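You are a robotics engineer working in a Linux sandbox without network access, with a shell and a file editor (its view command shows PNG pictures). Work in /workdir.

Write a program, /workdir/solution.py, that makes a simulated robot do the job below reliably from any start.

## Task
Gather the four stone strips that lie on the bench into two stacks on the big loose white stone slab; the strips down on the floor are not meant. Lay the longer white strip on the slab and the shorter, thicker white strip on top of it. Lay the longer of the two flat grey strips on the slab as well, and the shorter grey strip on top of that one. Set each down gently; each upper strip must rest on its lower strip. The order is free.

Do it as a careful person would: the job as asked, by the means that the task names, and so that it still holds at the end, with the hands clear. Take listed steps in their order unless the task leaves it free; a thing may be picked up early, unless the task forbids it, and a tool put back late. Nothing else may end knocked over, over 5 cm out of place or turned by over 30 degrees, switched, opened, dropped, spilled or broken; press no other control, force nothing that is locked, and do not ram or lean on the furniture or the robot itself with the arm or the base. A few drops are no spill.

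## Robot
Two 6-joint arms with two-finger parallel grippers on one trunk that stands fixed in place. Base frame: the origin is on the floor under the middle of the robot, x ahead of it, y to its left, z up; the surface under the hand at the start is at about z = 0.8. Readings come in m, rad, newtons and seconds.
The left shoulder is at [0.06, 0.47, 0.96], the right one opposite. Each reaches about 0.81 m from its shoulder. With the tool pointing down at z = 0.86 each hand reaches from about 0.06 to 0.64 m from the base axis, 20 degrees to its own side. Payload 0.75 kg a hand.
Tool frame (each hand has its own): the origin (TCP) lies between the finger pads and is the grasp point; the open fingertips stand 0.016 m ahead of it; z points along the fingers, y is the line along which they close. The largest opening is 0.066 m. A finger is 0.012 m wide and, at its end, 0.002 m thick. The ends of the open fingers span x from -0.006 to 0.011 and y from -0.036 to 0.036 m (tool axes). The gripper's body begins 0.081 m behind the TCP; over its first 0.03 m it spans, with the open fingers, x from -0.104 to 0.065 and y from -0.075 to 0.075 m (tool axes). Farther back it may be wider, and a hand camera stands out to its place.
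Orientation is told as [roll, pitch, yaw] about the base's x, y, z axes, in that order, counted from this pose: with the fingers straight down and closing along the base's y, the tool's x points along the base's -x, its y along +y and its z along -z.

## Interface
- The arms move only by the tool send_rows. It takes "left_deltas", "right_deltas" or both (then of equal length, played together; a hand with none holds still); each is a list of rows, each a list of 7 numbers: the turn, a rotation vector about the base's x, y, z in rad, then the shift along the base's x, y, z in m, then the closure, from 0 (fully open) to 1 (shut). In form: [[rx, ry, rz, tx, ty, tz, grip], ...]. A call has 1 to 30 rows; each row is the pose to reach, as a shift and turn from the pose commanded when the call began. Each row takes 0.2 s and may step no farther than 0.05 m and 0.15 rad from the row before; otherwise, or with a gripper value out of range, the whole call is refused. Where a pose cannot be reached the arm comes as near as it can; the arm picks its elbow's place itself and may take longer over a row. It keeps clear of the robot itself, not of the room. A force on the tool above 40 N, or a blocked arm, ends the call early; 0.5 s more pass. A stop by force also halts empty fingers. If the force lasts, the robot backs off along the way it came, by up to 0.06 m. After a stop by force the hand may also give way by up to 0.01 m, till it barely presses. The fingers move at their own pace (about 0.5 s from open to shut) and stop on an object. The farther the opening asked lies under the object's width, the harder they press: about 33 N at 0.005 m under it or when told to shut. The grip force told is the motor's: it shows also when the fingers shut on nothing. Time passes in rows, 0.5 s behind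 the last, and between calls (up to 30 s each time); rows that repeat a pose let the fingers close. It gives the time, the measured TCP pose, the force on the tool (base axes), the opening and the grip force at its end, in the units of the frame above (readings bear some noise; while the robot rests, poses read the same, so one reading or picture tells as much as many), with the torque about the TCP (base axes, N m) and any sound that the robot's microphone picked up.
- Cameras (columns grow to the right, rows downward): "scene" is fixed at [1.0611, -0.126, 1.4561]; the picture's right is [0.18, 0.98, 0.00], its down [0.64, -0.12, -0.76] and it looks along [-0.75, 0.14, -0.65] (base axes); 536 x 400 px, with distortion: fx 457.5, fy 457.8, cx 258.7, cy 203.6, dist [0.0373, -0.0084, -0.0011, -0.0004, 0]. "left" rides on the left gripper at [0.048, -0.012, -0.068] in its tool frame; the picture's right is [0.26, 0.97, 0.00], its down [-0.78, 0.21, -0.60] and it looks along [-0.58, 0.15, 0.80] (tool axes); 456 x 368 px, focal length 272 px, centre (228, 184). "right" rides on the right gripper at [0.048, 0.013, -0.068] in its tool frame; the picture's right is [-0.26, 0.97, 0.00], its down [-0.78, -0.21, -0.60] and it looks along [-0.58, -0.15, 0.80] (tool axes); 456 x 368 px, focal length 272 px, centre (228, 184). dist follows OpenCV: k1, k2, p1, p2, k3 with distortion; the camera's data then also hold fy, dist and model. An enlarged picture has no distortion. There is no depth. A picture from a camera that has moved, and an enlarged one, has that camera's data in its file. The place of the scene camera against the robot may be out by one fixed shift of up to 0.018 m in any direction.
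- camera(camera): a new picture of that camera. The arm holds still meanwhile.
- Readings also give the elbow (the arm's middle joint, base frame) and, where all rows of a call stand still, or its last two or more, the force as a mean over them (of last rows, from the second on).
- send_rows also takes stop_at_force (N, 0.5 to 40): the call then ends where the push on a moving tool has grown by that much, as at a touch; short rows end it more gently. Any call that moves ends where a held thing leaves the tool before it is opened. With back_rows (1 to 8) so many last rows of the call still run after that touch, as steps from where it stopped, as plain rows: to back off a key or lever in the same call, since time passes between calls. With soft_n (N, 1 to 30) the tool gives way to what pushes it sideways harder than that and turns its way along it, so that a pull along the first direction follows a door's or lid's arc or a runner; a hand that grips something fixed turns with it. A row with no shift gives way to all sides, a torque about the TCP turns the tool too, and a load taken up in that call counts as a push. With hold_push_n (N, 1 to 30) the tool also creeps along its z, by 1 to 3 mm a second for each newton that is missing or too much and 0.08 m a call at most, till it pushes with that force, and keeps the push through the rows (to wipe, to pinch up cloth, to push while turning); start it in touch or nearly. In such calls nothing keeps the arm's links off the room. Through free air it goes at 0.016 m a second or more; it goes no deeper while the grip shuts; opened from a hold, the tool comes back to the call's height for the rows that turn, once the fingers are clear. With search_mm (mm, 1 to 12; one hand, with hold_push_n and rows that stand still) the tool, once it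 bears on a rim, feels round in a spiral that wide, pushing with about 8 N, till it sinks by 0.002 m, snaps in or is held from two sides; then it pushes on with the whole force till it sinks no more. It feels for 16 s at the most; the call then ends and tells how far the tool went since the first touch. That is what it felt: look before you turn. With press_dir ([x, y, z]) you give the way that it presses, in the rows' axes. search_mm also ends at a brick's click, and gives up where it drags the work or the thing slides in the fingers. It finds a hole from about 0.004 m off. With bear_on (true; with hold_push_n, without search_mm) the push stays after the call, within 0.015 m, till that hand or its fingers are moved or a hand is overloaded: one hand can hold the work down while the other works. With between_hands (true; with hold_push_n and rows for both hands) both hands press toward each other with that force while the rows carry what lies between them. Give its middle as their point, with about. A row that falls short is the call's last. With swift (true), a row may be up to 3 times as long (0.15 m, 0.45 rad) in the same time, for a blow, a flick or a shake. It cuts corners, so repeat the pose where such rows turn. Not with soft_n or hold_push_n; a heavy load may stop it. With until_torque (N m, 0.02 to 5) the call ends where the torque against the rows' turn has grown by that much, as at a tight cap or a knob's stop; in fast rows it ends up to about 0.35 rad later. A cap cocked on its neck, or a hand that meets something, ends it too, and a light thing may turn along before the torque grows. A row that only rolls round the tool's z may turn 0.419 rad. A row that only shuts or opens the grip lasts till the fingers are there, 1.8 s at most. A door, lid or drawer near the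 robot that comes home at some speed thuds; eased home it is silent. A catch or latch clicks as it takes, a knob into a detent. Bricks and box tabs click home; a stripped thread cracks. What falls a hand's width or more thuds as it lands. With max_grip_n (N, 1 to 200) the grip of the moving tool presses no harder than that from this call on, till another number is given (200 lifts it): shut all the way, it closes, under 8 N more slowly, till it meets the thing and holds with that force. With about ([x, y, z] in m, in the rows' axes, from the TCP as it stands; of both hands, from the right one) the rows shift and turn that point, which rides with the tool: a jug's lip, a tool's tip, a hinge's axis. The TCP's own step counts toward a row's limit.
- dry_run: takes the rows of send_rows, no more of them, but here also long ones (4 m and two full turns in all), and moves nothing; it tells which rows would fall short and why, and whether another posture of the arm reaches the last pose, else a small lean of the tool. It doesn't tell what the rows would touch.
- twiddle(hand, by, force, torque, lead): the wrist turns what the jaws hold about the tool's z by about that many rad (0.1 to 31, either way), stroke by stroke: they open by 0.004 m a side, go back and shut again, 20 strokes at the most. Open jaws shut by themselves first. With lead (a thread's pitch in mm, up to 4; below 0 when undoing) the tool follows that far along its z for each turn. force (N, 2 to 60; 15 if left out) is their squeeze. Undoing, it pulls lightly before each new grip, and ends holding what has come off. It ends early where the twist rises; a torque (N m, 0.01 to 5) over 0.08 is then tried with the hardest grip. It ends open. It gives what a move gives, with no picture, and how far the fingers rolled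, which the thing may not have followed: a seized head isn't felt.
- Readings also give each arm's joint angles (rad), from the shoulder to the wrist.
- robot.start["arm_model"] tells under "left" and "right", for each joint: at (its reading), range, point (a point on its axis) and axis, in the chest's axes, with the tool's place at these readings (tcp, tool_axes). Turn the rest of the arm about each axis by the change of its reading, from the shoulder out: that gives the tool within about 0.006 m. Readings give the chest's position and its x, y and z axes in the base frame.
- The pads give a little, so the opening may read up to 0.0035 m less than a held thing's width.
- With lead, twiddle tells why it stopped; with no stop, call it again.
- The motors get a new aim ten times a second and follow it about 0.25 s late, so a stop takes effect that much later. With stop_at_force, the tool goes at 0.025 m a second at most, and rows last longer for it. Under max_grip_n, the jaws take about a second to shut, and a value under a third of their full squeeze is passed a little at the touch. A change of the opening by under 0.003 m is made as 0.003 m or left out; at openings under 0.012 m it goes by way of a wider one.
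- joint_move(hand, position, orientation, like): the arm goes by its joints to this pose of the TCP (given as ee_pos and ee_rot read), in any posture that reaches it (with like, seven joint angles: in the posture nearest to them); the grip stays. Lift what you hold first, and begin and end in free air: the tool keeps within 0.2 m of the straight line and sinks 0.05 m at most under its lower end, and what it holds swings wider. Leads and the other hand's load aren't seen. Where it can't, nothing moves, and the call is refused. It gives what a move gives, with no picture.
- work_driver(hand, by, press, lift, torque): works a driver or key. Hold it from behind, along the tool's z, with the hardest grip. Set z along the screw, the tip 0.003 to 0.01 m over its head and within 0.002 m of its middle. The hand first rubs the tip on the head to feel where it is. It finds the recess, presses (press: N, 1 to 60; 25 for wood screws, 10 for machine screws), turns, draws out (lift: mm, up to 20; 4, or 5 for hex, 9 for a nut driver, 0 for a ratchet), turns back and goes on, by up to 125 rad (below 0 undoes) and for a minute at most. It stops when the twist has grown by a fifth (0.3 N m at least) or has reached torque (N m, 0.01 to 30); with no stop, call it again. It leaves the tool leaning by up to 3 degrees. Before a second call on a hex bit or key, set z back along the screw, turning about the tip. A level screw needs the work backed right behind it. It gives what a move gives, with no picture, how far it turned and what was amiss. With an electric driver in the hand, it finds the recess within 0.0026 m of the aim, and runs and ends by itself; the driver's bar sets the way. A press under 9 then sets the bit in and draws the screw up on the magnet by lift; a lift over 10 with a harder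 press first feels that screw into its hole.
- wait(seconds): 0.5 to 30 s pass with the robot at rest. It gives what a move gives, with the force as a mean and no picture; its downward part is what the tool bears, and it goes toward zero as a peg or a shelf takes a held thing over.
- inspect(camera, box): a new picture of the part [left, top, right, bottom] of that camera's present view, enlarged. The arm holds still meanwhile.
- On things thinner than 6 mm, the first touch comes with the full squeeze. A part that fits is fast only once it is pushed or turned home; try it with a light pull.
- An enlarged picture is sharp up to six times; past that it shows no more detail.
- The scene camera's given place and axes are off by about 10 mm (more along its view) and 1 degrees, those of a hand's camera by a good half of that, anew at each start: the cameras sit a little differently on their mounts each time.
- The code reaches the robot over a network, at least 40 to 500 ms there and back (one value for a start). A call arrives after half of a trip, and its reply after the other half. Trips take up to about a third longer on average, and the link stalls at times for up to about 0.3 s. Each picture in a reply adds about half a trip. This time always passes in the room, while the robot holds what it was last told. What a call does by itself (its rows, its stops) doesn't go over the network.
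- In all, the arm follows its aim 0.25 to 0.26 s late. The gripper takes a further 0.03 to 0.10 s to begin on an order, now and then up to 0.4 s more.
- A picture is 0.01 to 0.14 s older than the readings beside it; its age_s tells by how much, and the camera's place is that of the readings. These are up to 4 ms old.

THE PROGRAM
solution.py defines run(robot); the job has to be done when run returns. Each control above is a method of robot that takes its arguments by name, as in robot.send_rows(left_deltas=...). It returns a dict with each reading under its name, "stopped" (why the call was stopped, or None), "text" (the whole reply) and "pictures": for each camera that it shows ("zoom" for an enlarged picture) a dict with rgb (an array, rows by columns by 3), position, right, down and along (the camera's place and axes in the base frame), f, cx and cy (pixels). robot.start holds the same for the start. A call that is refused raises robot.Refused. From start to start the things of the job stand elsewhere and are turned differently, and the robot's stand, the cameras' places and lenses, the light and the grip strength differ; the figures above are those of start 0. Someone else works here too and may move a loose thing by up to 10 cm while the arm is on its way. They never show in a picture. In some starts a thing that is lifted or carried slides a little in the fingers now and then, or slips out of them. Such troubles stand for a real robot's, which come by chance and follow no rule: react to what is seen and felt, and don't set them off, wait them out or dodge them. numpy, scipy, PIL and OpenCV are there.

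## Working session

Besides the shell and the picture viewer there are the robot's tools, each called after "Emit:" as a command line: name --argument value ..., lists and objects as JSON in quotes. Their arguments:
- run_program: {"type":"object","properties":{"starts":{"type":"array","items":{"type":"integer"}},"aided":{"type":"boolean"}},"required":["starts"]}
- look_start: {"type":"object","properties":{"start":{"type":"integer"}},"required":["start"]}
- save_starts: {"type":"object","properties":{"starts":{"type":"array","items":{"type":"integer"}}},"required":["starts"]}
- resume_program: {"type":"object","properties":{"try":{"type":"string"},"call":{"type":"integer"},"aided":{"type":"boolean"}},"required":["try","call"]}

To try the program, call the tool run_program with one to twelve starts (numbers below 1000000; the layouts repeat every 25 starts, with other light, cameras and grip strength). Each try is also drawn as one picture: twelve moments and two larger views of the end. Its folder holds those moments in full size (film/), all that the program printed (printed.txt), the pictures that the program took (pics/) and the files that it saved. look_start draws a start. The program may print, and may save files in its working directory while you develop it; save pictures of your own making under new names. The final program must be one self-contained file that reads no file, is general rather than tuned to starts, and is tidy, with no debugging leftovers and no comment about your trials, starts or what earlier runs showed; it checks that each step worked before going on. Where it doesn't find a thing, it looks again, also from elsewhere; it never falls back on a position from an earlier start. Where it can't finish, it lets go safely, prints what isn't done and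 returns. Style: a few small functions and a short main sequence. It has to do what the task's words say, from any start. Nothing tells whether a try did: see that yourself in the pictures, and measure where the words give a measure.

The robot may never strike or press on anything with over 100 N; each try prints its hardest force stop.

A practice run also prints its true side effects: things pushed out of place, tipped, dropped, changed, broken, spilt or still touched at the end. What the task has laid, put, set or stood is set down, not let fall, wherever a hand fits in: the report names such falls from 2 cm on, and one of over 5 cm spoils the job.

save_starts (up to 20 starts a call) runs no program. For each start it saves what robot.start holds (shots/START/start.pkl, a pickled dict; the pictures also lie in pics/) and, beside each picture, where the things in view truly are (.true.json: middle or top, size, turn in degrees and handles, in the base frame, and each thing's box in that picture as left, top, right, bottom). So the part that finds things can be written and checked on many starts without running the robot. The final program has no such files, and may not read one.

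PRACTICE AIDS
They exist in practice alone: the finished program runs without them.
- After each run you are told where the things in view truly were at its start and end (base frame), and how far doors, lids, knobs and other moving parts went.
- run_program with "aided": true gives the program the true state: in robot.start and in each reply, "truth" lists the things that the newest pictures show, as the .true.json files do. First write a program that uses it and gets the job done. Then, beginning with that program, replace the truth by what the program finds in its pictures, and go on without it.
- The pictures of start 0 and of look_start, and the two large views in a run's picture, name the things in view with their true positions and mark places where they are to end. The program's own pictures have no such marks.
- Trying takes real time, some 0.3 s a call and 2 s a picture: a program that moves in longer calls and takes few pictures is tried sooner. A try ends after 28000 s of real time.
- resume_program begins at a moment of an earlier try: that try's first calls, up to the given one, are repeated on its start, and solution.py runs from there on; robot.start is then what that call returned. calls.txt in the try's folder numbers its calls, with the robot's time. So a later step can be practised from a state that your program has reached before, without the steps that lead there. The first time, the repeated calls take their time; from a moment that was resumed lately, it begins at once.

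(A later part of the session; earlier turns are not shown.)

View /tmp/m0.png

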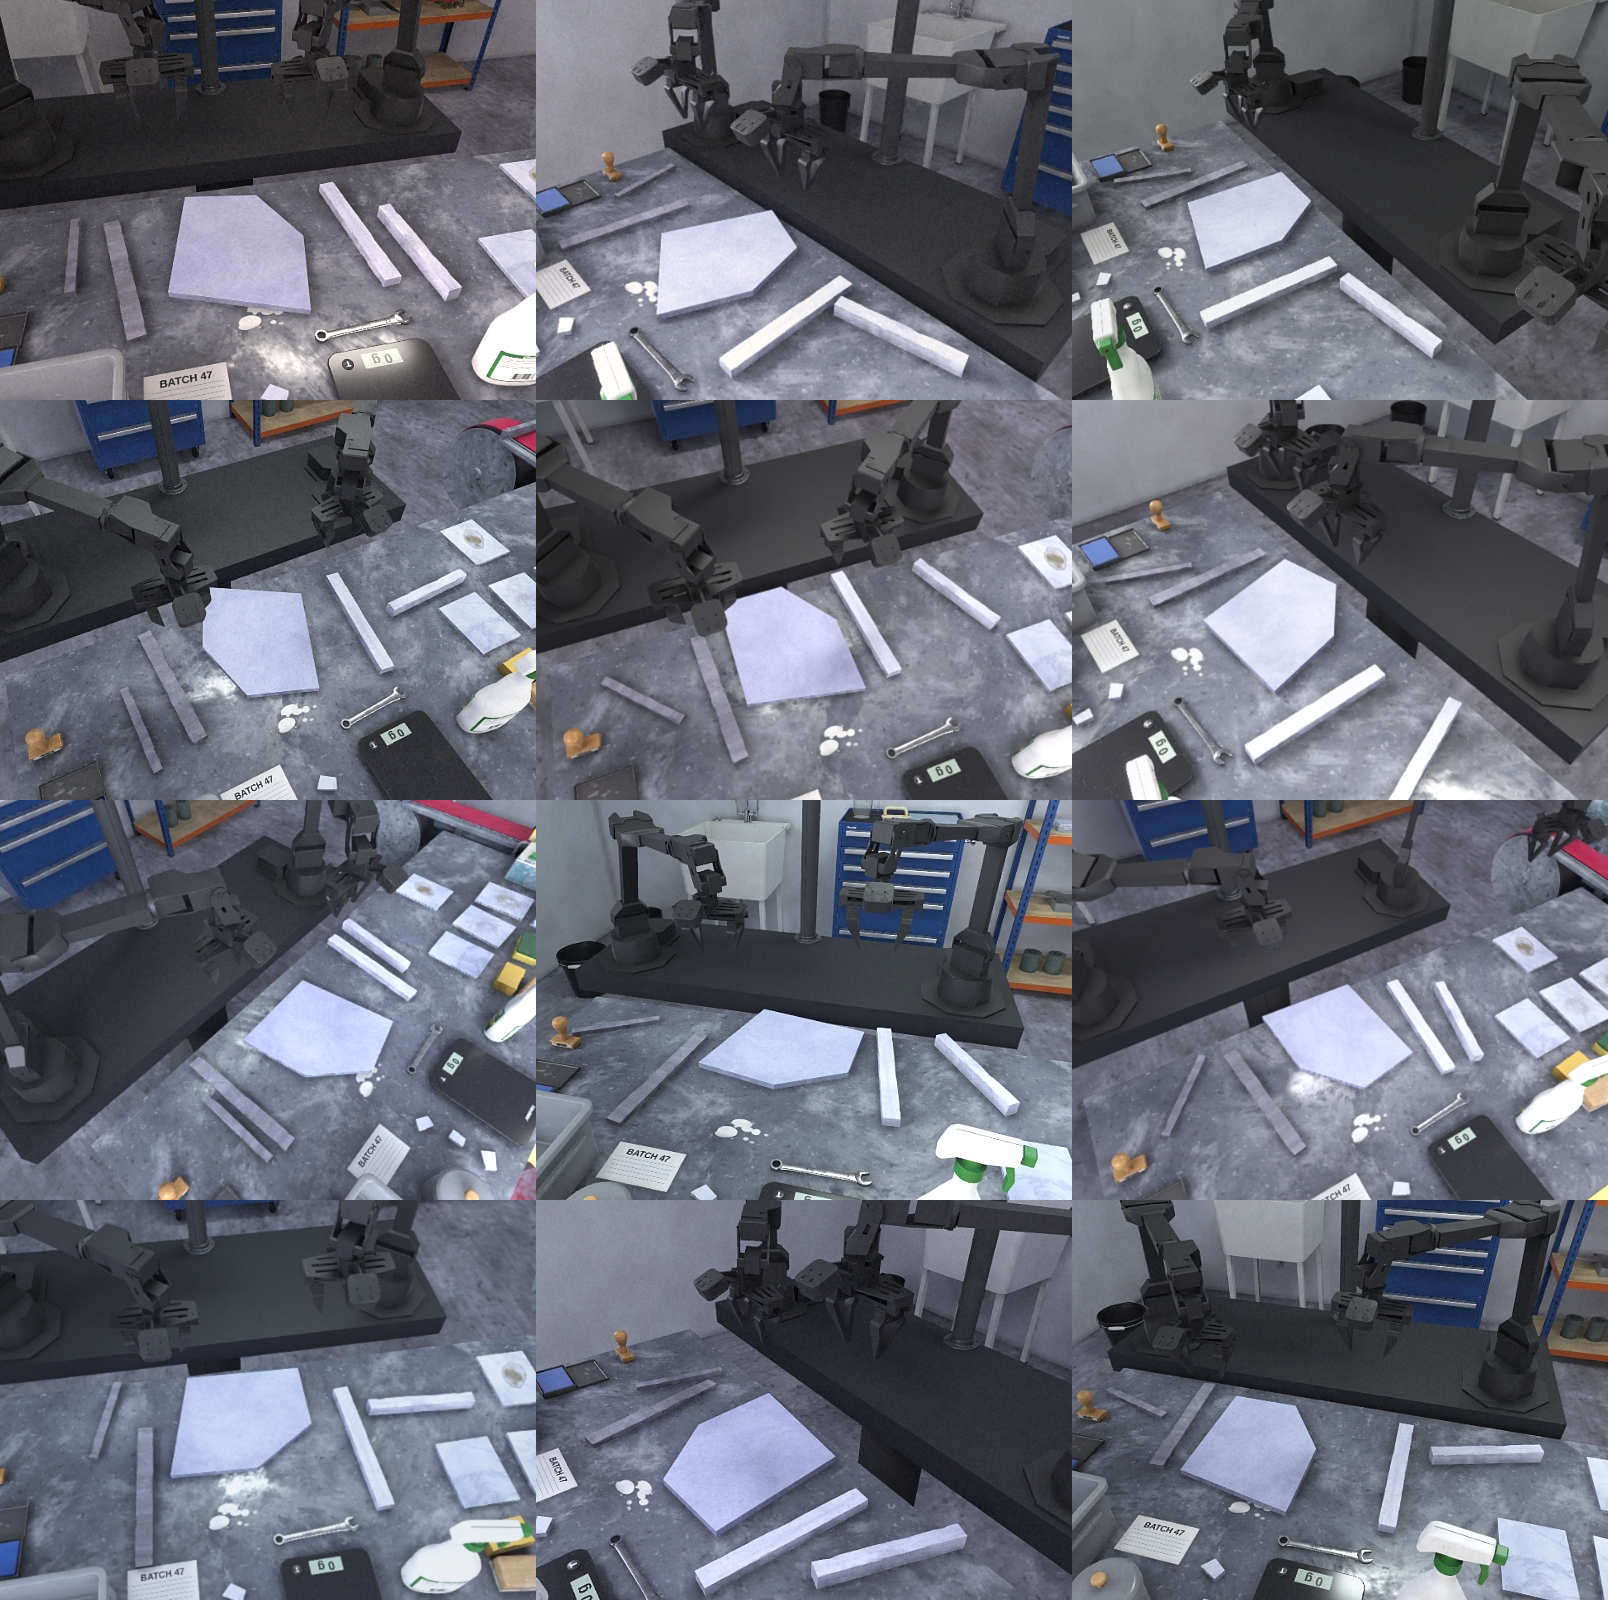

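View /tmp/m1.png

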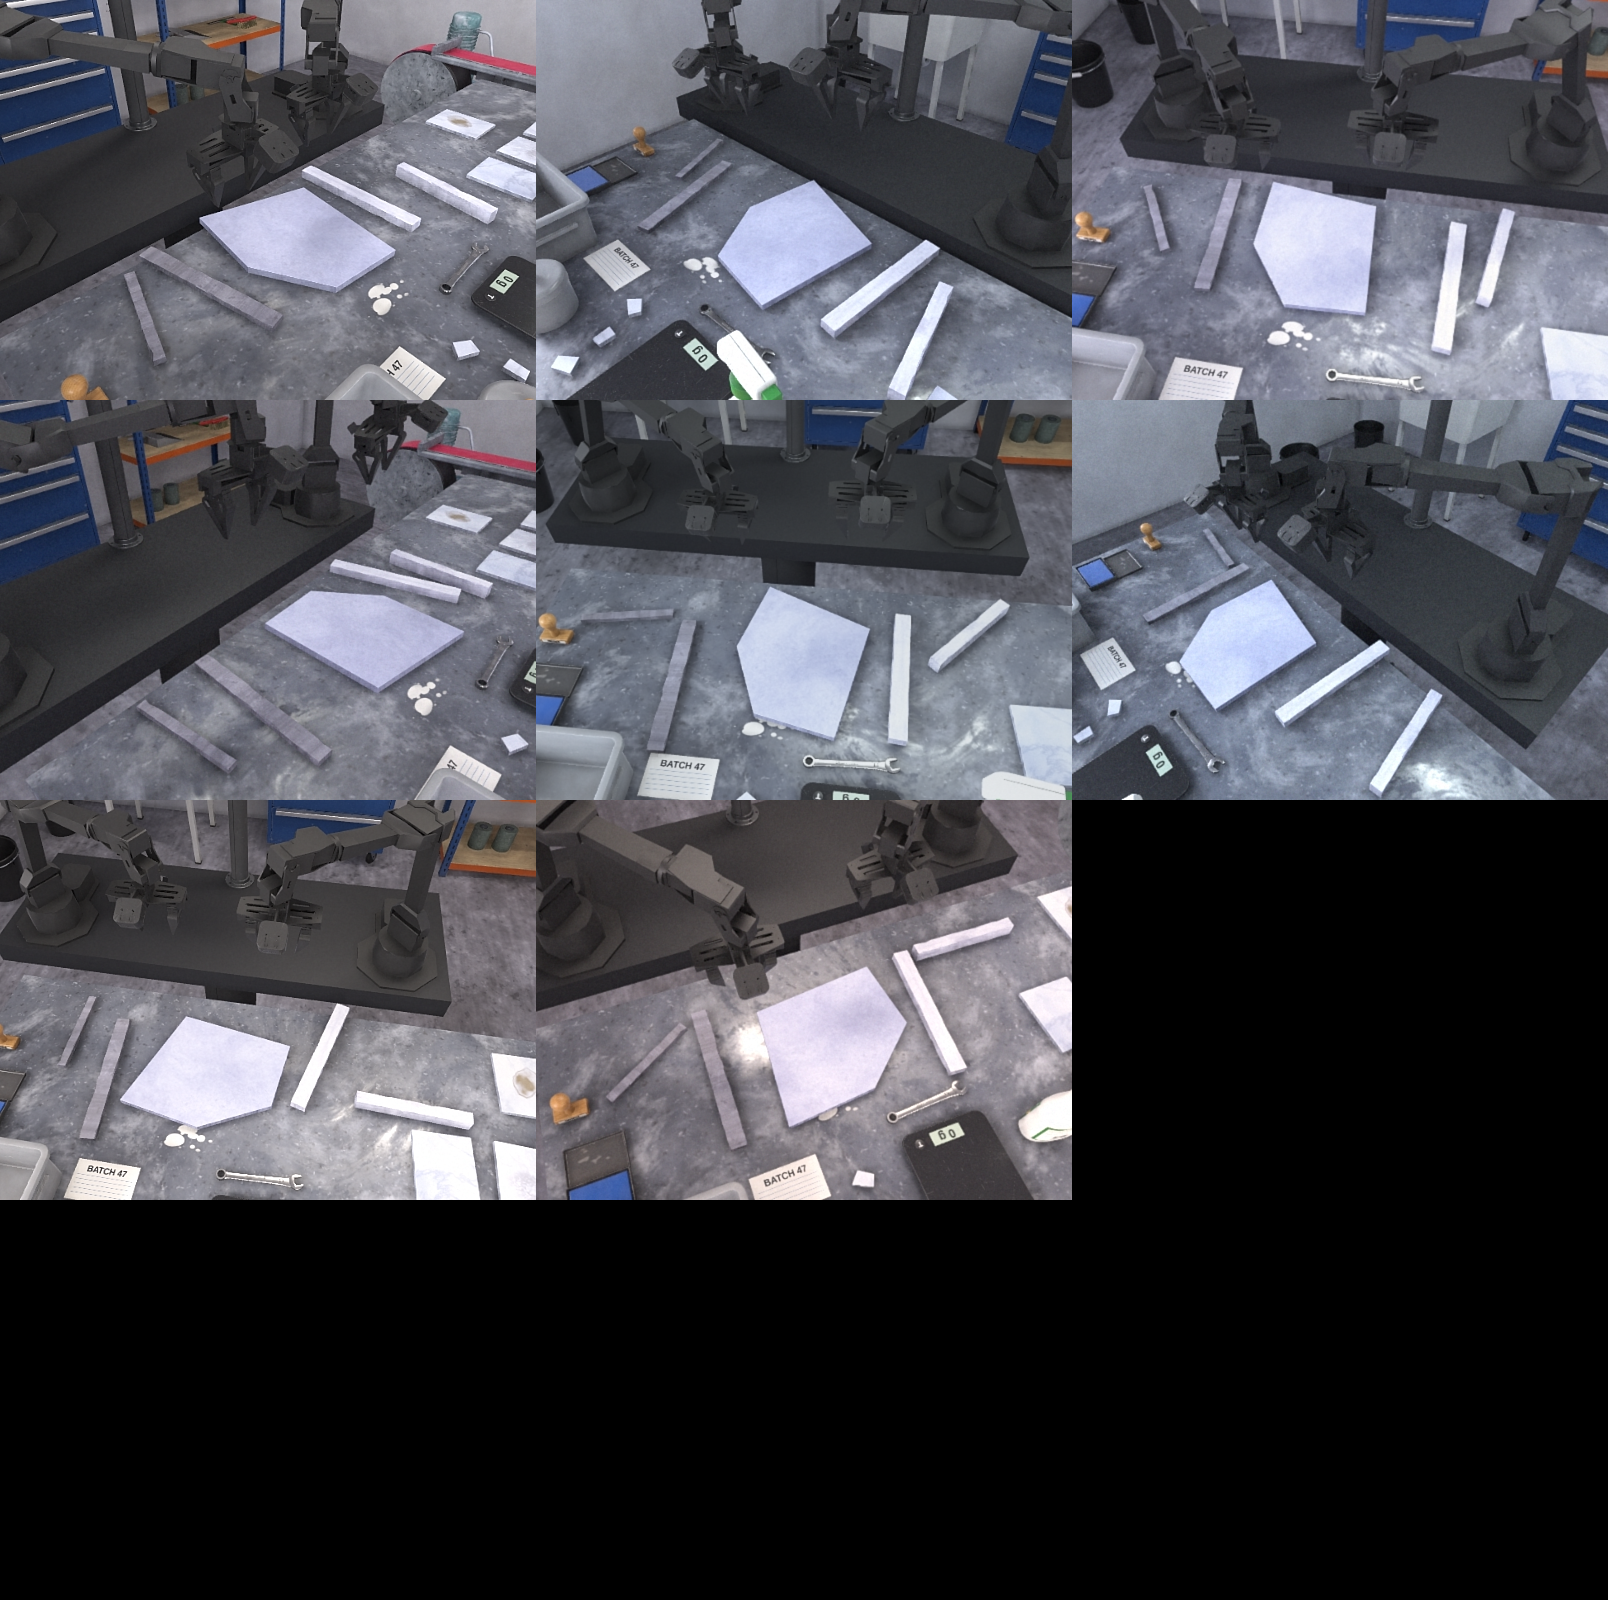

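```bash
cd /workdir; python3 -c "
import json,pickle
for s in range(20):
    th={}
    for c in ['scene','left','right']:
        for t in json.load(open(f'shots/{s}/pics/000_{c}.true.json'))['things']:
            if 'size' not in t:
                if s<3: print(t)
                continue
            th[(t['name'],tuple(t['centre']))]=t
    d=pickle.load(open(f'shots/{s}/start.pkl','rb'))
    print('--',s, json.load(open(f'shots/{s}/pics/000_scene.json'))['position'], d['left_ee_pos'],d['left_ee_rot'],d['right_ee_pos'],d['right_ee_rot'],d['chest position'])
    for t in th.values():
        if 'stone' in t['name'] or s<3 or t['name']=='rubber stamp': print('   ',t['name'],t['centre'],t['size'],t['yaw'],t['tilt'],t['foot_top_z'])
"
```

```text
-- 0 [1.0611, -0.126, 1.4561] [0.3245, 0.1423, 1.0247] [0.01, 0.007, -0.002] [0.3241, -0.1437, 1.0515] [-0.005, 0.005, 0.001] [-0.0, 0.0001, 0.96]
    stone strip [0.441, 0.219, 0.81] [0.297, 0.034, 0.02] 6.0 0 [0.8, 0.82]
    white stone slab [0.444, -0.022, 0.807] [0.315, 0.254, 0.015] 169.0 0 [0.8, 0.815]
    stone strip [0.522, 0.31, 0.815] [0.239, 0.026, 0.03] 7.0 0 [0.8, 0.83]
    broken stone strip [0.466, -0.249, 0.806] [0.301, 0.034, 0.012] 10.0 0 [0.8, 0.812]
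    broken stone strip [0.394, -0.345, 0.806] [0.201, 0.02, 0.012] -177.0 0 [0.8, 0.812]
    spanner [0.665, 0.15, 0.804] [0.174, 0.03, 0.009] 94.0 1 [0.798, 0.809]
    rubber stamp [0.45, -0.49, 0.839] [0.062, 0.032, 0.078] 90.0 0 [0.8, 0.878]
{'name': 'bench scale tare button', 'centre': [0.684, 0.095, 0.819], 'handles': [[0.684, 0.095, 0.821]], 'moves': 'slides', 'axis': [0.0, 0.0, -1.0], 'now': -0.0, 'shut_open': [0.0, 0.002]}
{'name': 'bench scale tare button', 'centre': [0.684, 0.095, 0.819], 'handles': [[0.684, 0.095, 0.821]], 'moves': 'slides', 'axis': [0.0, 0.0, -1.0], 'now': -0.0, 'shut_open': [0.0, 0.002], 'box': [138, 253, 149, 260]}
{'name': 'bench scale tare button', 'centre': [0.684, 0.095, 0.819], 'handles': [[0.684, 0.095, 0.821]], 'moves': 'slides', 'axis': [0.0, 0.0, -1.0], 'now': -0.0, 'shut_open': [0.0, 0.002]}
-- 1 [0.8114, 0.6697, 1.4585] [0.3151, 0.1621, 1.0452] [0.007, 0.005, -0.003] [0.3229, -0.145, 1.0654] [-0.005, 0.007, 0.002] [-0.0002, -0.0001, 0.9601]
    stone strip [0.4, 0.25, 0.81] [0.297, 0.034, 0.02] 180.0 0 [0.8, 0.82]
    white stone slab [0.383, 0.016, 0.807] [0.315, 0.254, 0.015] 158.0 0 [0.8, 0.815]
    stone strip [0.286, 0.4, 0.815] [0.239, 0.026, 0.03] -77.0 0 [0.8, 0.83]
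    broken stone strip [0.476, -0.242, 0.806] [0.301, 0.034, 0.012] -7.0 0 [0.8, 0.812]
    broken stone strip [0.346, -0.397, 0.806] [0.201, 0.02, 0.012] 14.0 0 [0.8, 0.812]
    spanner [0.615, 0.15, 0.804] [0.174, 0.03, 0.009] 94.0 1 [0.798, 0.809]
    rubber stamp [0.4, -0.49, 0.839] [0.062, 0.032, 0.078] 90.0 0 [0.8, 0.878]
    batch card [0.67, -0.15, 0.801] [0.127, 0.076, 0.002] 90.0 0 [0.8, 0.802]
-- 2 [0.7824, 0.935, 1.5883] [0.2974, 0.7466, 1.0614] [-0.026, 0.023, 0.0] [0.3445, -0.0812, 1.0124] [-0.01, 0.007, 0.0] [0.0002, 0.0, 0.9601]
    stone strip [0.477, 0.264, 0.81] [0.297, 0.034, 0.02] 177.0 0 [0.8, 0.82]
    white stone slab [0.401, 0.015, 0.807] [0.315, 0.254, 0.015] 177.0 0 [0.8, 0.815]
    stone strip [0.322, 0.449, 0.815] [0.239, 0.026, 0.03] -81.0 0 [0.8, 0.83]
    broken stone strip [0.452, -0.193, 0.806] [0.301, 0.034, 0.012] 5.0 0 [0.8, 0.812]
    broken stone strip [0.537, -0.294, 0.806] [0.201, 0.02, 0.012] 160.0 0 [0.8, 0.812]
    grease-spotted tile [0.37, 0.75, 0.805] [0.12, 0.15, 0.01] 90.0 0 [0.8, 0.81]
    scored tile [0.59, 0.72, 0.805] [0.12, 0.15, 0.01] 87.0 0 [0.8, 0.81]
    slurry-stained tile [0.59, 0.88, 0.805] [0.12, 0.15, 0.01] 92.0 0 [0.8, 0.81]
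    rubber stamp [0.45, -0.44, 0.839] [0.062, 0.032, 0.078] 90.0 0 [0.8, 0.878]
    batch card [0.72, -0.1, 0.801] [0.127, 0.076, 0.002] 90.0 0 [0.8, 0.802]
    finished tile [0.59, 0.56, 0.805] [0.12, 0.15, 0.01] 91.0 0 [0.8, 0.81]
-- 3 [0.9118, -0.2381, 1.6508] [0.3533, 0.224, 1.0072] [0.007, 0.007, -0.001] [0.3845, -0.1642, 0.9808] [-0.007, 0.009, 0.002] [0.0, 0.0, 0.9601]
    stone strip [0.457, 0.245, 0.81] [0.297, 0.034, 0.02] 173.0 0 [0.8, 0.82]
    white stone slab [0.39, 0.0, 0.807] [0.315, 0.254, 0.015] -21.0 0 [0.8, 0.815]
    stone strip [0.465, 0.451, 0.815] [0.239, 0.026, 0.03] -87.0 0 [0.8, 0.83]
    broken stone strip [0.421, -0.225, 0.806] [0.301, 0.034, 0.012] -175.0 0 [0.8, 0.812]
    broken stone strip [0.493, -0.312, 0.806] [0.201, 0.02, 0.012] -176.0 0 [0.8, 0.812]
    rubber stamp [0.45, -0.49, 0.839] [0.062, 0.032, 0.078] 90.0 0 [0.8, 0.878]
-- 4 [0.8467, -0.1941, 1.696] [0.3344, 0.1171, 1.0149] [0.011, 0.007, -0.001] [0.3697, -0.1956, 1.0189] [-0.009, 0.009, 0.002] [-0.0001, -0.0001, 0.96]
    stone strip [0.37, 0.153, 0.81] [0.297, 0.034, 0.02] 2.0 0 [0.8, 0.82]
    white stone slab [0.37, -0.035, 0.807] [0.315, 0.254, 0.015] 178.0 0 [0.8, 0.815]
    stone strip [0.374, 0.395, 0.815] [0.239, 0.026, 0.03] 21.0 0 [0.8, 0.83]
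    broken stone strip [0.432, -0.218, 0.806] [0.301, 0.034, 0.012] 4.0 0 [0.8, 0.812]
    broken stone strip [0.392, -0.369, 0.806] [0.201, 0.02, 0.012] 44.0 0 [0.8, 0.812]
    rubber stamp [0.45, -0.49, 0.839] [0.062, 0.032, 0.078] 90.0 0 [0.8, 0.878]
-- 5 [0.7672, 0.6593, 1.5925] [0.3217, 0.1491, 1.0472] [0.01, 0.007, -0.002] [0.2783, -0.0825, 1.0659] [-0.01, 0.007, 0.0] [-0.0002, 0.0001, 0.96]
    stone strip [0.474, 0.258, 0.81] [0.297, 0.034, 0.02] -2.0 0 [0.8, 0.82]
    white stone slab [0.394, 0.014, 0.807] [0.315, 0.254, 0.015] -166.0 0 [0.8, 0.815]
    stone strip [0.384, 0.442, 0.815] [0.239, 0.026, 0.03] -162.0 0 [0.8, 0.83]
    broken stone strip [0.45, -0.21, 0.806] [0.301, 0.034, 0.012] -180.0 0 [0.8, 0.812]
    broken stone strip [0.561, -0.31, 0.806] [0.201, 0.02, 0.012] 158.0 0 [0.8, 0.812]
-- 6 [0.6453, -0.3732, 1.6228] [0.3364, 0.249, 1.0492] [0.005, 0.007, 0.0] [0.2754, -0.0909, 1.0616] [-0.011, 0.005, 0.0] [0.0, -0.0001, 0.96]
    stone strip [0.415, 0.336, 0.81] [0.297, 0.034, 0.02] -6.0 0 [0.8, 0.82]
    white stone slab [0.441, 0.057, 0.807] [0.315, 0.254, 0.015] 11.0 0 [0.8, 0.815]
    stone strip [0.381, 0.414, 0.815] [0.239, 0.026, 0.03] 172.0 0 [0.8, 0.83]
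    broken stone strip [0.413, -0.212, 0.806] [0.301, 0.034, 0.012] 2.0 0 [0.8, 0.812]
    broken stone strip [0.45, -0.26, 0.806] [0.201, 0.02, 0.012] -180.0 0 [0.8, 0.812]
-- 7 [1.1652, 0.2455, 1.4622] [0.3416, 0.2424, 1.0901] [0.009, 0.009, 0.0] [0.3411, -0.0952, 1.0333] [-0.01, 0.007, 0.0] [0.0, 0.0, 0.9599]
    stone strip [0.382, 0.296, 0.81] [0.297, 0.034, 0.02] -174.0 0 [0.8, 0.82]
    white stone slab [0.356, 0.064, 0.807] [0.315, 0.254, 0.015] 81.0 0 [0.8, 0.815]
    stone strip [0.343, 0.475, 0.815] [0.239, 0.026, 0.03] -148.0 0 [0.8, 0.83]
    broken stone strip [0.499, -0.172, 0.806] [0.301, 0.034, 0.012] -10.0 0 [0.8, 0.812]
    broken stone strip [0.361, -0.363, 0.806] [0.201, 0.02, 0.012] -60.0 0 [0.8, 0.812]
    rubber stamp [0.45, -0.44, 0.839] [0.062, 0.032, 0.078] 90.0 0 [0.8, 0.878]
-- 8 [0.9061, -0.2734, 1.7308] [0.3172, 0.7287, 1.0608] [-0.026, 0.026, 0.002] [0.2776, -0.0824, 1.0566] [-0.01, 0.003, 0.0] [-0.0002, 0.0001, 0.9599]
    stone strip [0.492, 0.25, 0.81] [0.297, 0.034, 0.02] 174.0 0 [0.8, 0.82]
    white stone slab [0.421, 0.04, 0.807] [0.315, 0.254, 0.015] 7.0 0 [0.8, 0.815]
    stone strip [0.531, 0.345, 0.815] [0.239, 0.026, 0.03] -15.0 0 [0.8, 0.83]
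    broken stone strip [0.489, -0.192, 0.806] [0.301, 0.034, 0.012] 9.0 0 [0.8, 0.812]
    broken stone strip [0.391, -0.343, 0.806] [0.201, 0.02, 0.012] -41.0 0 [0.8, 0.812]
-- 9 [0.96, -0.0195, 1.707] [0.3469, 0.2348, 1.0894] [0.009, 0.009, -0.001] [0.3394, -0.099, 1.0176] [-0.01, 0.007, 0.002] [-0.0002, 0.0001, 0.9601]
    stone strip [0.492, 0.289, 0.81] [0.297, 0.034, 0.02] -177.0 0 [0.8, 0.82]
    white stone slab [0.388, 0.038, 0.807] [0.315, 0.254, 0.015] 88.0 0 [0.8, 0.815]
    stone strip [0.413, 0.45, 0.815] [0.239, 0.026, 0.03] 86.0 0 [0.8, 0.83]
    broken stone strip [0.53, -0.178, 0.806] [0.301, 0.034, 0.012] -2.0 0 [0.8, 0.812]
    broken stone strip [0.339, -0.259, 0.806] [0.201, 0.02, 0.012] -14.0 0 [0.8, 0.812]
    rubber stamp [0.45, -0.49, 0.839] [0.062, 0.032, 0.078] 90.0 0 [0.8, 0.878]
-- 10 [0.7827, 0.645, 1.412] [0.3151, 0.1619, 1.0629] [0.009, 0.005, 0.0] [0.3373, -0.1066, 0.9803] [-0.009, 0.009, 0.002] [0.0, 0.0001, 0.9599]
    stone strip [0.503, 0.229, 0.81] [0.297, 0.034, 0.02] -2.0 0 [0.8, 0.82]
    white stone slab [0.45, 0.017, 0.807] [0.315, 0.254, 0.015] 5.0 0 [0.8, 0.815]
    stone strip [0.403, 0.349, 0.815] [0.239, 0.026, 0.03] 161.0 0 [0.8, 0.83]
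    broken stone strip [0.532, -0.216, 0.806] [0.301, 0.034, 0.012] -170.0 0 [0.8, 0.812]
    broken stone strip [0.435, -0.305, 0.806] [0.201, 0.02, 0.012] 166.0 0 [0.8, 0.812]
    rubber stamp [0.5, -0.49, 0.839] [0.062, 0.032, 0.078] 90.0 0 [0.8, 0.878]
-- 11 [1.0805, 0.2697, 1.5017] [0.3155, 0.1609, 1.0451] [0.009, 0.007, 0.0] [0.3808, -0.1736, 0.981] [-0.009, 0.007, 0.0] [-0.0001, 0.0, 0.9599]
    stone strip [0.4, 0.25, 0.81] [0.297, 0.034, 0.02] 180.0 0 [0.8, 0.82]
    white stone slab [0.404, -0.061, 0.807] [0.315, 0.254, 0.015] 179.0 0 [0.8, 0.815]
    stone strip [0.303, 0.428, 0.815] [0.239, 0.026, 0.03] -73.0 0 [0.8, 0.83]
    broken stone strip [0.363, -0.263, 0.806] [0.301, 0.034, 0.012] 5.0 0 [0.8, 0.812]
    broken stone strip [0.331, -0.418, 0.806] [0.201, 0.02, 0.012] -107.0 0 [0.8, 0.812]
    rubber stamp [0.4, -0.49, 0.839] [0.062, 0.032, 0.078] 90.0 0 [0.8, 0.878]
-- 12 [0.8811, -0.5463, 1.3984] [0.3404, 0.097, 0.9796] [0.01, 0.009, 0.0] [0.3864, -0.1589, 0.9802] [-0.009, 0.009, 0.001] [0.0, 0.0002, 0.9601]
    stone strip [0.393, 0.185, 0.81] [0.297, 0.034, 0.02] 1.0 0 [0.8, 0.82]
    white stone slab [0.391, -0.02, 0.807] [0.315, 0.254, 0.015] -7.0 0 [0.8, 0.815]
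    stone strip [0.517, 0.335, 0.815] [0.239, 0.026, 0.03] 174.0 0 [0.8, 0.83]
    broken stone strip [0.377, -0.227, 0.806] [0.301, 0.034, 0.012] -168.0 0 [0.8, 0.812]
    broken stone strip [0.358, -0.343, 0.806] [0.201, 0.02, 0.012] -17.0 0 [0.8, 0.812]
    rubber stamp [0.45, -0.49, 0.839] [0.062, 0.032, 0.078] 90.0 0 [0.8, 0.878]
-- 13 [0.8637, 0.6198, 1.4522] [0.3071, 0.1758, 1.086] [0.008, 0.011, -0.002] [0.3413, -0.0936, 1.0289] [-0.012, 0.007, 0.002] [-0.0, 0.0, 0.9601]
    stone strip [0.356, 0.327, 0.81] [0.297, 0.034, 0.02] 175.0 0 [0.8, 0.82]
    white stone slab [0.375, 0.102, 0.807] [0.315, 0.254, 0.015] -10.0 0 [0.8, 0.815]
    stone strip [0.412, 0.441, 0.815] [0.239, 0.026, 0.03] 12.0 0 [0.8, 0.83]
    broken stone strip [0.434, -0.182, 0.806] [0.301, 0.034, 0.012] -167.0 0 [0.8, 0.812]
    broken stone strip [0.321, -0.289, 0.806] [0.201, 0.02, 0.012] -160.0 0 [0.8, 0.812]
    rubber stamp [0.4, -0.44, 0.839] [0.062, 0.032, 0.078] 90.0 0 [0.8, 0.878]
-- 14 [0.9582, 0.0755, 1.6289] [0.3462, 0.0765, 1.0278] [0.012, 0.009, 0.0] [0.3716, -0.1918, 1.0093] [-0.011, 0.009, 0.002] [-0.0, -0.0, 0.96]
    stone strip [0.447, 0.231, 0.81] [0.297, 0.034, 0.02] 173.0 0 [0.8, 0.82]
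    white stone slab [0.394, -0.061, 0.807] [0.315, 0.254, 0.015] 1.0 0 [0.8, 0.815]
    stone strip [0.368, 0.324, 0.815] [0.239, 0.026, 0.03] 165.0 0 [0.8, 0.83]
    broken stone strip [0.393, -0.272, 0.806] [0.301, 0.034, 0.012] 4.0 0 [0.8, 0.812]
    broken stone strip [0.382, -0.426, 0.806] [0.201, 0.02, 0.012] -146.0 0 [0.8, 0.812]
    rubber stamp [0.45, -0.54, 0.839] [0.062, 0.032, 0.078] 90.0 0 [0.8, 0.878]
-- 15 [0.7736, -0.5952, 1.4039] [0.3309, 0.2563, 1.0777] [0.007, 0.009, -0.002] [0.2806, -0.0731, 1.0675] [-0.011, 0.007, 0.002] [-0.0002, -0.0001, 0.96]
    stone strip [0.389, 0.321, 0.81] [0.297, 0.034, 0.02] -166.0 0 [0.8, 0.82]
    white stone slab [0.432, 0.117, 0.807] [0.315, 0.254, 0.015] 178.0 0 [0.8, 0.815]
    stone strip [0.457, 0.414, 0.815] [0.239, 0.026, 0.03] 179.0 0 [0.8, 0.83]
    broken stone strip [0.402, -0.174, 0.806] [0.301, 0.034, 0.012] -5.0 0 [0.8, 0.812]
    broken stone strip [0.358, -0.297, 0.806] [0.201, 0.02, 0.012] -176.0 0 [0.8, 0.812]
-- 16 [1.0718, 0.1498, 1.6421] [0.3677, 0.1997, 1.0417] [0.009, 0.009, -0.002] [0.3415, -0.0925, 0.9807] [-0.01, 0.003, 0.0] [-0.0001, 0.0001, 0.9601]
    stone strip [0.52, 0.292, 0.81] [0.297, 0.034, 0.02] -4.0 0 [0.8, 0.82]
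    white stone slab [0.496, 0.08, 0.807] [0.315, 0.254, 0.015] -14.0 0 [0.8, 0.815]
    stone strip [0.408, 0.442, 0.815] [0.239, 0.026, 0.03] -43.0 0 [0.8, 0.83]
    broken stone strip [0.58, -0.161, 0.806] [0.301, 0.034, 0.012] 2.0 0 [0.8, 0.812]
    broken stone strip [0.428, -0.309, 0.806] [0.201, 0.02, 0.012] -80.0 0 [0.8, 0.812]
    rubber stamp [0.5, -0.44, 0.839] [0.062, 0.032, 0.078] 90.0 0 [0.8, 0.878]
-- 17 [0.7093, 0.5838, 1.5624] [0.3057, 0.1785, 1.0725] [0.009, 0.009, -0.002] [0.339, -0.102, 1.0128] [-0.01, 0.007, 0.0] [-0.0001, -0.0, 0.9601]
    stone strip [0.369, 0.243, 0.81] [0.297, 0.034, 0.02] 176.0 0 [0.8, 0.82]
    white stone slab [0.444, 0.006, 0.807] [0.315, 0.254, 0.015] -2.0 0 [0.8, 0.815]
    stone strip [0.357, 0.438, 0.815] [0.239, 0.026, 0.03] -169.0 0 [0.8, 0.83]
    broken stone strip [0.45, -0.21, 0.806] [0.301, 0.034, 0.012] -180.0 0 [0.8, 0.812]
    broken stone strip [0.313, -0.341, 0.806] [0.201, 0.02, 0.012] 81.0 0 [0.8, 0.812]
    rubber stamp [0.45, -0.49, 0.839] [0.062, 0.032, 0.078] 90.0 0 [0.8, 0.878]
-- 18 [0.9447, 0.219, 1.7349] [0.3104, 0.1725, 1.0912] [0.009, 0.007, 0.0] [0.2768, -0.087, 1.0654] [-0.011, 0.003, 0.0] [-0.0002, -0.0001, 0.96]
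    stone strip [0.363, 0.3, 0.81] [0.297, 0.034, 0.02] -16.0 0 [0.8, 0.82]
    white stone slab [0.457, 0.052, 0.807] [0.315, 0.254, 0.015] 80.0 0 [0.8, 0.815]
    stone strip [0.475, 0.5, 0.815] [0.239, 0.026, 0.03] -93.0 0 [0.8, 0.83]
    broken stone strip [0.494, -0.175, 0.806] [0.301, 0.034, 0.012] 5.0 0 [0.8, 0.812]
    broken stone strip [0.39, -0.286, 0.806] [0.201, 0.02, 0.012] 1.0 0 [0.8, 0.812]
-- 19 [0.8604, -0.2355, 1.7113] [0.331, 0.1265, 1.0168] [0.009, 0.007, 0.0] [0.3837, -0.1665, 0.9809] [-0.009, 0.007, -0.002] [-0.0001, 0.0, 0.9599]
    stone strip [0.483, 0.194, 0.81] [0.297, 0.034, 0.02] -4.0 0 [0.8, 0.82]
    white stone slab [0.483, -0.021, 0.807] [0.315, 0.254, 0.015] 96.0 0 [0.8, 0.815]
    stone strip [0.349, 0.354, 0.815] [0.239, 0.026, 0.03] 89.0 0 [0.8, 0.83]
    broken stone strip [0.474, -0.263, 0.806] [0.301, 0.034, 0.012] 180.0 0 [0.8, 0.812]
    broken stone strip [0.398, -0.385, 0.806] [0.201, 0.02, 0.012] 122.0 0 [0.8, 0.812]
    rubber stamp [0.45, -0.54, 0.839] [0.062, 0.032, 0.078] 90.0 0 [0.8, 0.878]
```

```bash
mkdir -p /workdir/dev; cd /workdir; cat > solution.py <<'EOF'
import numpy as np, pickle
from scipy.spatial.transform import Rotation as Rot
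LOG=[]
def run(robot):
    st={'r':robot.start}; grip={'left':0,'right':0}
    def call(name,tag='',**kw):
        r=getattr(robot,name)(**kw); LOG.append((name,tag,kw,r))
        if 'left_ee_pos' in r: st['r']=r
        print(name,tag,list(r.get('pictures',{})),r['stopped'])
        return r
    def pose(h):
        r=st['r']; return np.array(r[h+'_ee_pos']),Rot.from_euler('xyz',r[h+'_ee_rot'])
    def move(h,p,yaw,tag='',pitch=0,v=0.03,**kw):
        p0,R0=pose(h); d=np.array(p)-p0; w=(Rot.from_euler('xyz',[0,pitch,yaw])*R0.inv()).as_rotvec()
        n=int(max(1,np.ceil(max(np.linalg.norm(d)/v,np.linalg.norm(w)/0.12))))
        rows=[[*(w*k/n),*(d*k/n),grip[h]] for k in range(1,n+1)]
        r=call('send_rows',tag,**{h+'_deltas':[[float(x) for x in q] for q in rows]},**kw)
        print('   want',np.round(p,4),round(yaw,3),'got',r[h+'_ee_pos'],r[h+'_ee_rot'],'F',r[h+'_contact_force'],'w',r[h+'_grip_width'],r['t'])
        return r
    def close(h,g,tag=''):
        grip[h]=g
        r=call('send_rows',tag,**{h+'_deltas':[[0,0,0,0,0,0,g]]*3})
        print('   grip',r[h+'_ee_pos'],r[h+'_grip_width'],r[h+'_grasp_force'])
    def strips(r):
        for t in r.get('truth',[]):
            if 'stone' in t['name']: print('      ',t['name'],t['centre'],t['size'],t['yaw'],t['tilt'],t['foot_top_z'])
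    LOG.append(('start','',{},robot.start))
    T=robot.start['truth']; print(type(T)); print(T)
    if isinstance(T,dict): T=T['things']
    th={t['size'][0]:t for t in T if 'stone' in t['name']}
    r=call('inspect','z1',camera='scene',box=[40,170,240,350]); print(r['text']); print({k:v for k,v in r['pictures']['zoom'].items() if k!='rgb'}, r['pictures']['zoom']['rgb'].shape)
    r=call('inspect','z2',camera='scene',box=[290,160,490,320])
    for h,L in (('left',0.297),('right',0.301)):
        t=th[L]; c=np.array(t['centre']); yaw=np.radians((t['yaw']+90)%180-90); u=np.array([np.cos(yaw),np.sin(yaw),0])
        r=move(h,c+[0,0,.16]-u*.08,yaw,'high'); print(r['text'])
        move(h,c+[0,0,.16]-u*.08,yaw,'high2'); call('camera','high',camera=h)
        move(h,c+[0,0,.07],yaw,'hover'); move(h,c+[0,0,.07],yaw,'hover2'); call('camera','hover',camera=h)
        move(h,c+[0,0,.03],yaw,'low',v=.015); call('camera','low',camera=h)
        for z in (.824,.820,.816,.812,.808,.804):
            move(h,[c[0],c[1],z],yaw,'touch',v=.01)
        call('camera','touch',camera=h)
        move(h,[c[0],c[1],.819],yaw,'up',v=.01)
        close(h,1,'close'); strips(call('camera','closed',camera=h))
        move(h,c+[0,0,.07],yaw,'lift',v=.015); strips(call('camera','lifted',camera=h))
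        move(h,c+[0,0,.07],yaw,'lift',v=.015); strips(call('camera','lifted',camera='scene'))
        for z in (.84,.83,.825,.82,.815,.81):
            move(h,[c[0],c[1],z],yaw,'down',v=.01)
        strips(call('camera','down',camera=h))
        close(h,0,'open'); move(h,c+[0,0,.16],yaw,'up'); strips(call('camera','end',camera=h))
    pickle.dump(LOG,open('log.pkl','wb'))
EOF
```

```text
(no output)
```

Emit:
run_program --starts '[0]' --aided true

```text
start 0: the program ran to its end; ended at 68 s after 66 calls; force stops 3, the hardest at 56 N; side effects: none; picture: runs/002_start0/film.png
truly, at the start (base frame, m): stone strip middle [0.441, 0.219, 0.81], turned 6.0 degrees; white stone slab middle [0.444, -0.022, 0.807], turned 169.0 degrees; stone strip middle [0.522, 0.31, 0.815], turned 7.0 degrees; broken stone strip middle [0.466, -0.249, 0.806], turned 10.0 degrees; broken stone strip middle [0.394, -0.345, 0.806], turned -177.0 degrees; spanner middle [0.665, 0.15, 0.804], turned 94.0 degrees; rubber stamp middle [0.45, -0.49, 0.839], turned 90.0 degrees
truly, at the end (base frame, m): stone strip middle [0.385, 0.155, 0.81], turned 3.0 degrees; white stone slab middle [0.444, -0.022, 0.807], turned 169.0 degrees; stone strip middle [0.522, 0.31, 0.815], turned 7.0 degrees; broken stone strip middle [0.469, -0.248, 0.806], turned 8.0 degrees; broken stone strip middle [0.394, -0.345, 0.806], turned -177.0 degrees; rubber stamp middle [0.45, -0.49, 0.839], turned 90.0 degrees; spanner middle [0.665, 0.15, 0.804], turned 94.0 degrees; ink pad middle [0.59, -0.46, 0.808], turned 90.0 degrees; batch card middle [0.72, -0.15, 0.801], turned 90.0 degrees; bench scale tare button middle [0.734, 0.095, 0.819], slid to -0.0 (shut 0.0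, open 0.002); finished tile middle [0.59, 0.51, 0.805], turned 91.0 degrees; tile crate middle [0.8, -0.37, 0.86], turned 90.0 degrees; spray bottle middle [0.78, 0.34, 0.935], turned -100.0 degrees; marble offcut middle [0.751, -0.023, 0.805], turned 64.0 degrees; bench scale middle [0.82, 0.15, 0.809], turned -90.0 degrees; wax block middle [0.73, 0.5, 0.815], turned 94.0 degrees
truly, parts that move: bench scale tare button slides from 0 (shut) to 2 (open) mm: -0 at the start, -0 to -0 on the way, -0 at the end
 0.171] F [3.5, 2.0, -11.8] w 0.0338 56.9
camera lifted ['scene'] None
       stone strip [0.385, 0.155, 0.81] [0.297, 0.034, 0.02] 3.0 0 [0.8, 0.82]
       white stone slab [0.444, -0.022, 0.807] [0.315, 0.254, 0.015] 169.0 0 [0.8, 0.815]
       stone strip [0.522, 0.31, 0.815] [0.239, 0.026, 0.03] 7.0 0 [0.8, 0.83]
       broken stone strip [0.468, -0.248, 0.866] [0.301, 0.034, 0.012] 8.0 1 [0.857, 0.874]
       broken stone strip [0.394, -0.345, 0.806] [0.201, 0.02, 0.012] -177.0 0 [0.8, 0.812]
send_rows down [] None
   want [ 0.466 -0.249  0.84 ] 0.175 got [0.4715, -0.2458, 0.8651] [0.019, -0.052, 0.174] F [3.3, 2.3, 3.2] w 0.0338 58.8
send_rows down [] None
   want [ 0.466 -0.249  0.83 ] 0.175 got [0.4656, -0.2493, 0.8309] [0.003, -0.003, 0.176] F [-0.7, 0.1, 1.0] w 0.0338 60.3
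send_rows down [] None
   want [ 0.466 -0.249  0.825] 0.175 got [0.4649, -0.2496, 0.8244] [0.002, 0.004, 0.176] F [-1.8, -0.4, 2.4] w 0.0338 61.3
send_rows down [] None
   want [ 0.466 -0.249  0.82 ] 0.175 got [0.4657, -0.2496, 0.8189] [-0.002, 0.004, 0.176] F [-3.3, -2.4, 2.2] w 0.0338 62.2
send_rows down [] None
   want [ 0.466 -0.249  0.815] 0.175 got [0.4667, -0.2495, 0.817] [0.0, 0.0, 0.176] F [0.7, -0.5, 9.5] w 0.0338 63.2
send_rows down [] None
   want [ 0.466 -0.249  0.81 ] 0.175 got [0.4678, -0.2487, 0.8169] [0.002, -0.009, 0.176] F [4.4, 1.8, 17.9] w 0.0336 64.1
camera down ['right'] None
       stone strip [0.385, 0.155, 0.81] [0.297, 0.034, 0.02] 3.0 0 [0.8, 0.82]
       white stone slab [0.444, -0.022, 0.807] [0.315, 0.254, 0.015] 169.0 0 [0.8, 0.815]
       stone strip [0.522, 0.31, 0.815] [0.239, 0.026, 0.03] 7.0 0 [0.8, 0.83]
       broken stone strip [0.469, -0.248, 0.806] [0.301, 0.034, 0.012] 8.0 1 [0.8, 0.813]
       broken stone strip [0.394, -0.345, 0.806] [0.201, 0.02, 0.012] -177.0 0 [0.8, 0.812]
send_rows open [] None
   grip [0.4668, -0.2395, 0.8168] 0.0648 0.1
send_rows up [] None
   want [ 0.466 -0.249  0.966] 0.175 got [0.4648, -0.2557, 0.9375] [-0.026, 0.049, 0.173] F [-1.5, -0.8, -9.6] w 0.0656 67.8
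camera end ['right'] None
       stone strip [0.385, 0.155, 0.81] [0.297, 0.034, 0.02] 3.0 0 [0.8, 0.82]
       white stone slab [0.444, -0.022, 0.807] [0.315, 0.254, 0.015] 169.0 0 [0.8, 0.815]
       stone strip [0.522, 0.31, 0.815] [0.239, 0.026, 0.03] 7.0 0 [0.8, 0.83]
       broken stone strip [0.469, -0.248, 0.806] [0.301, 0.034, 0.012] 8.0 0 [0.8, 0.812]
       broken stone strip [0.394, -0.345, 0.806] [0.201, 0.02, 0.012] -177.0 0 [0.8, 0.812]
```

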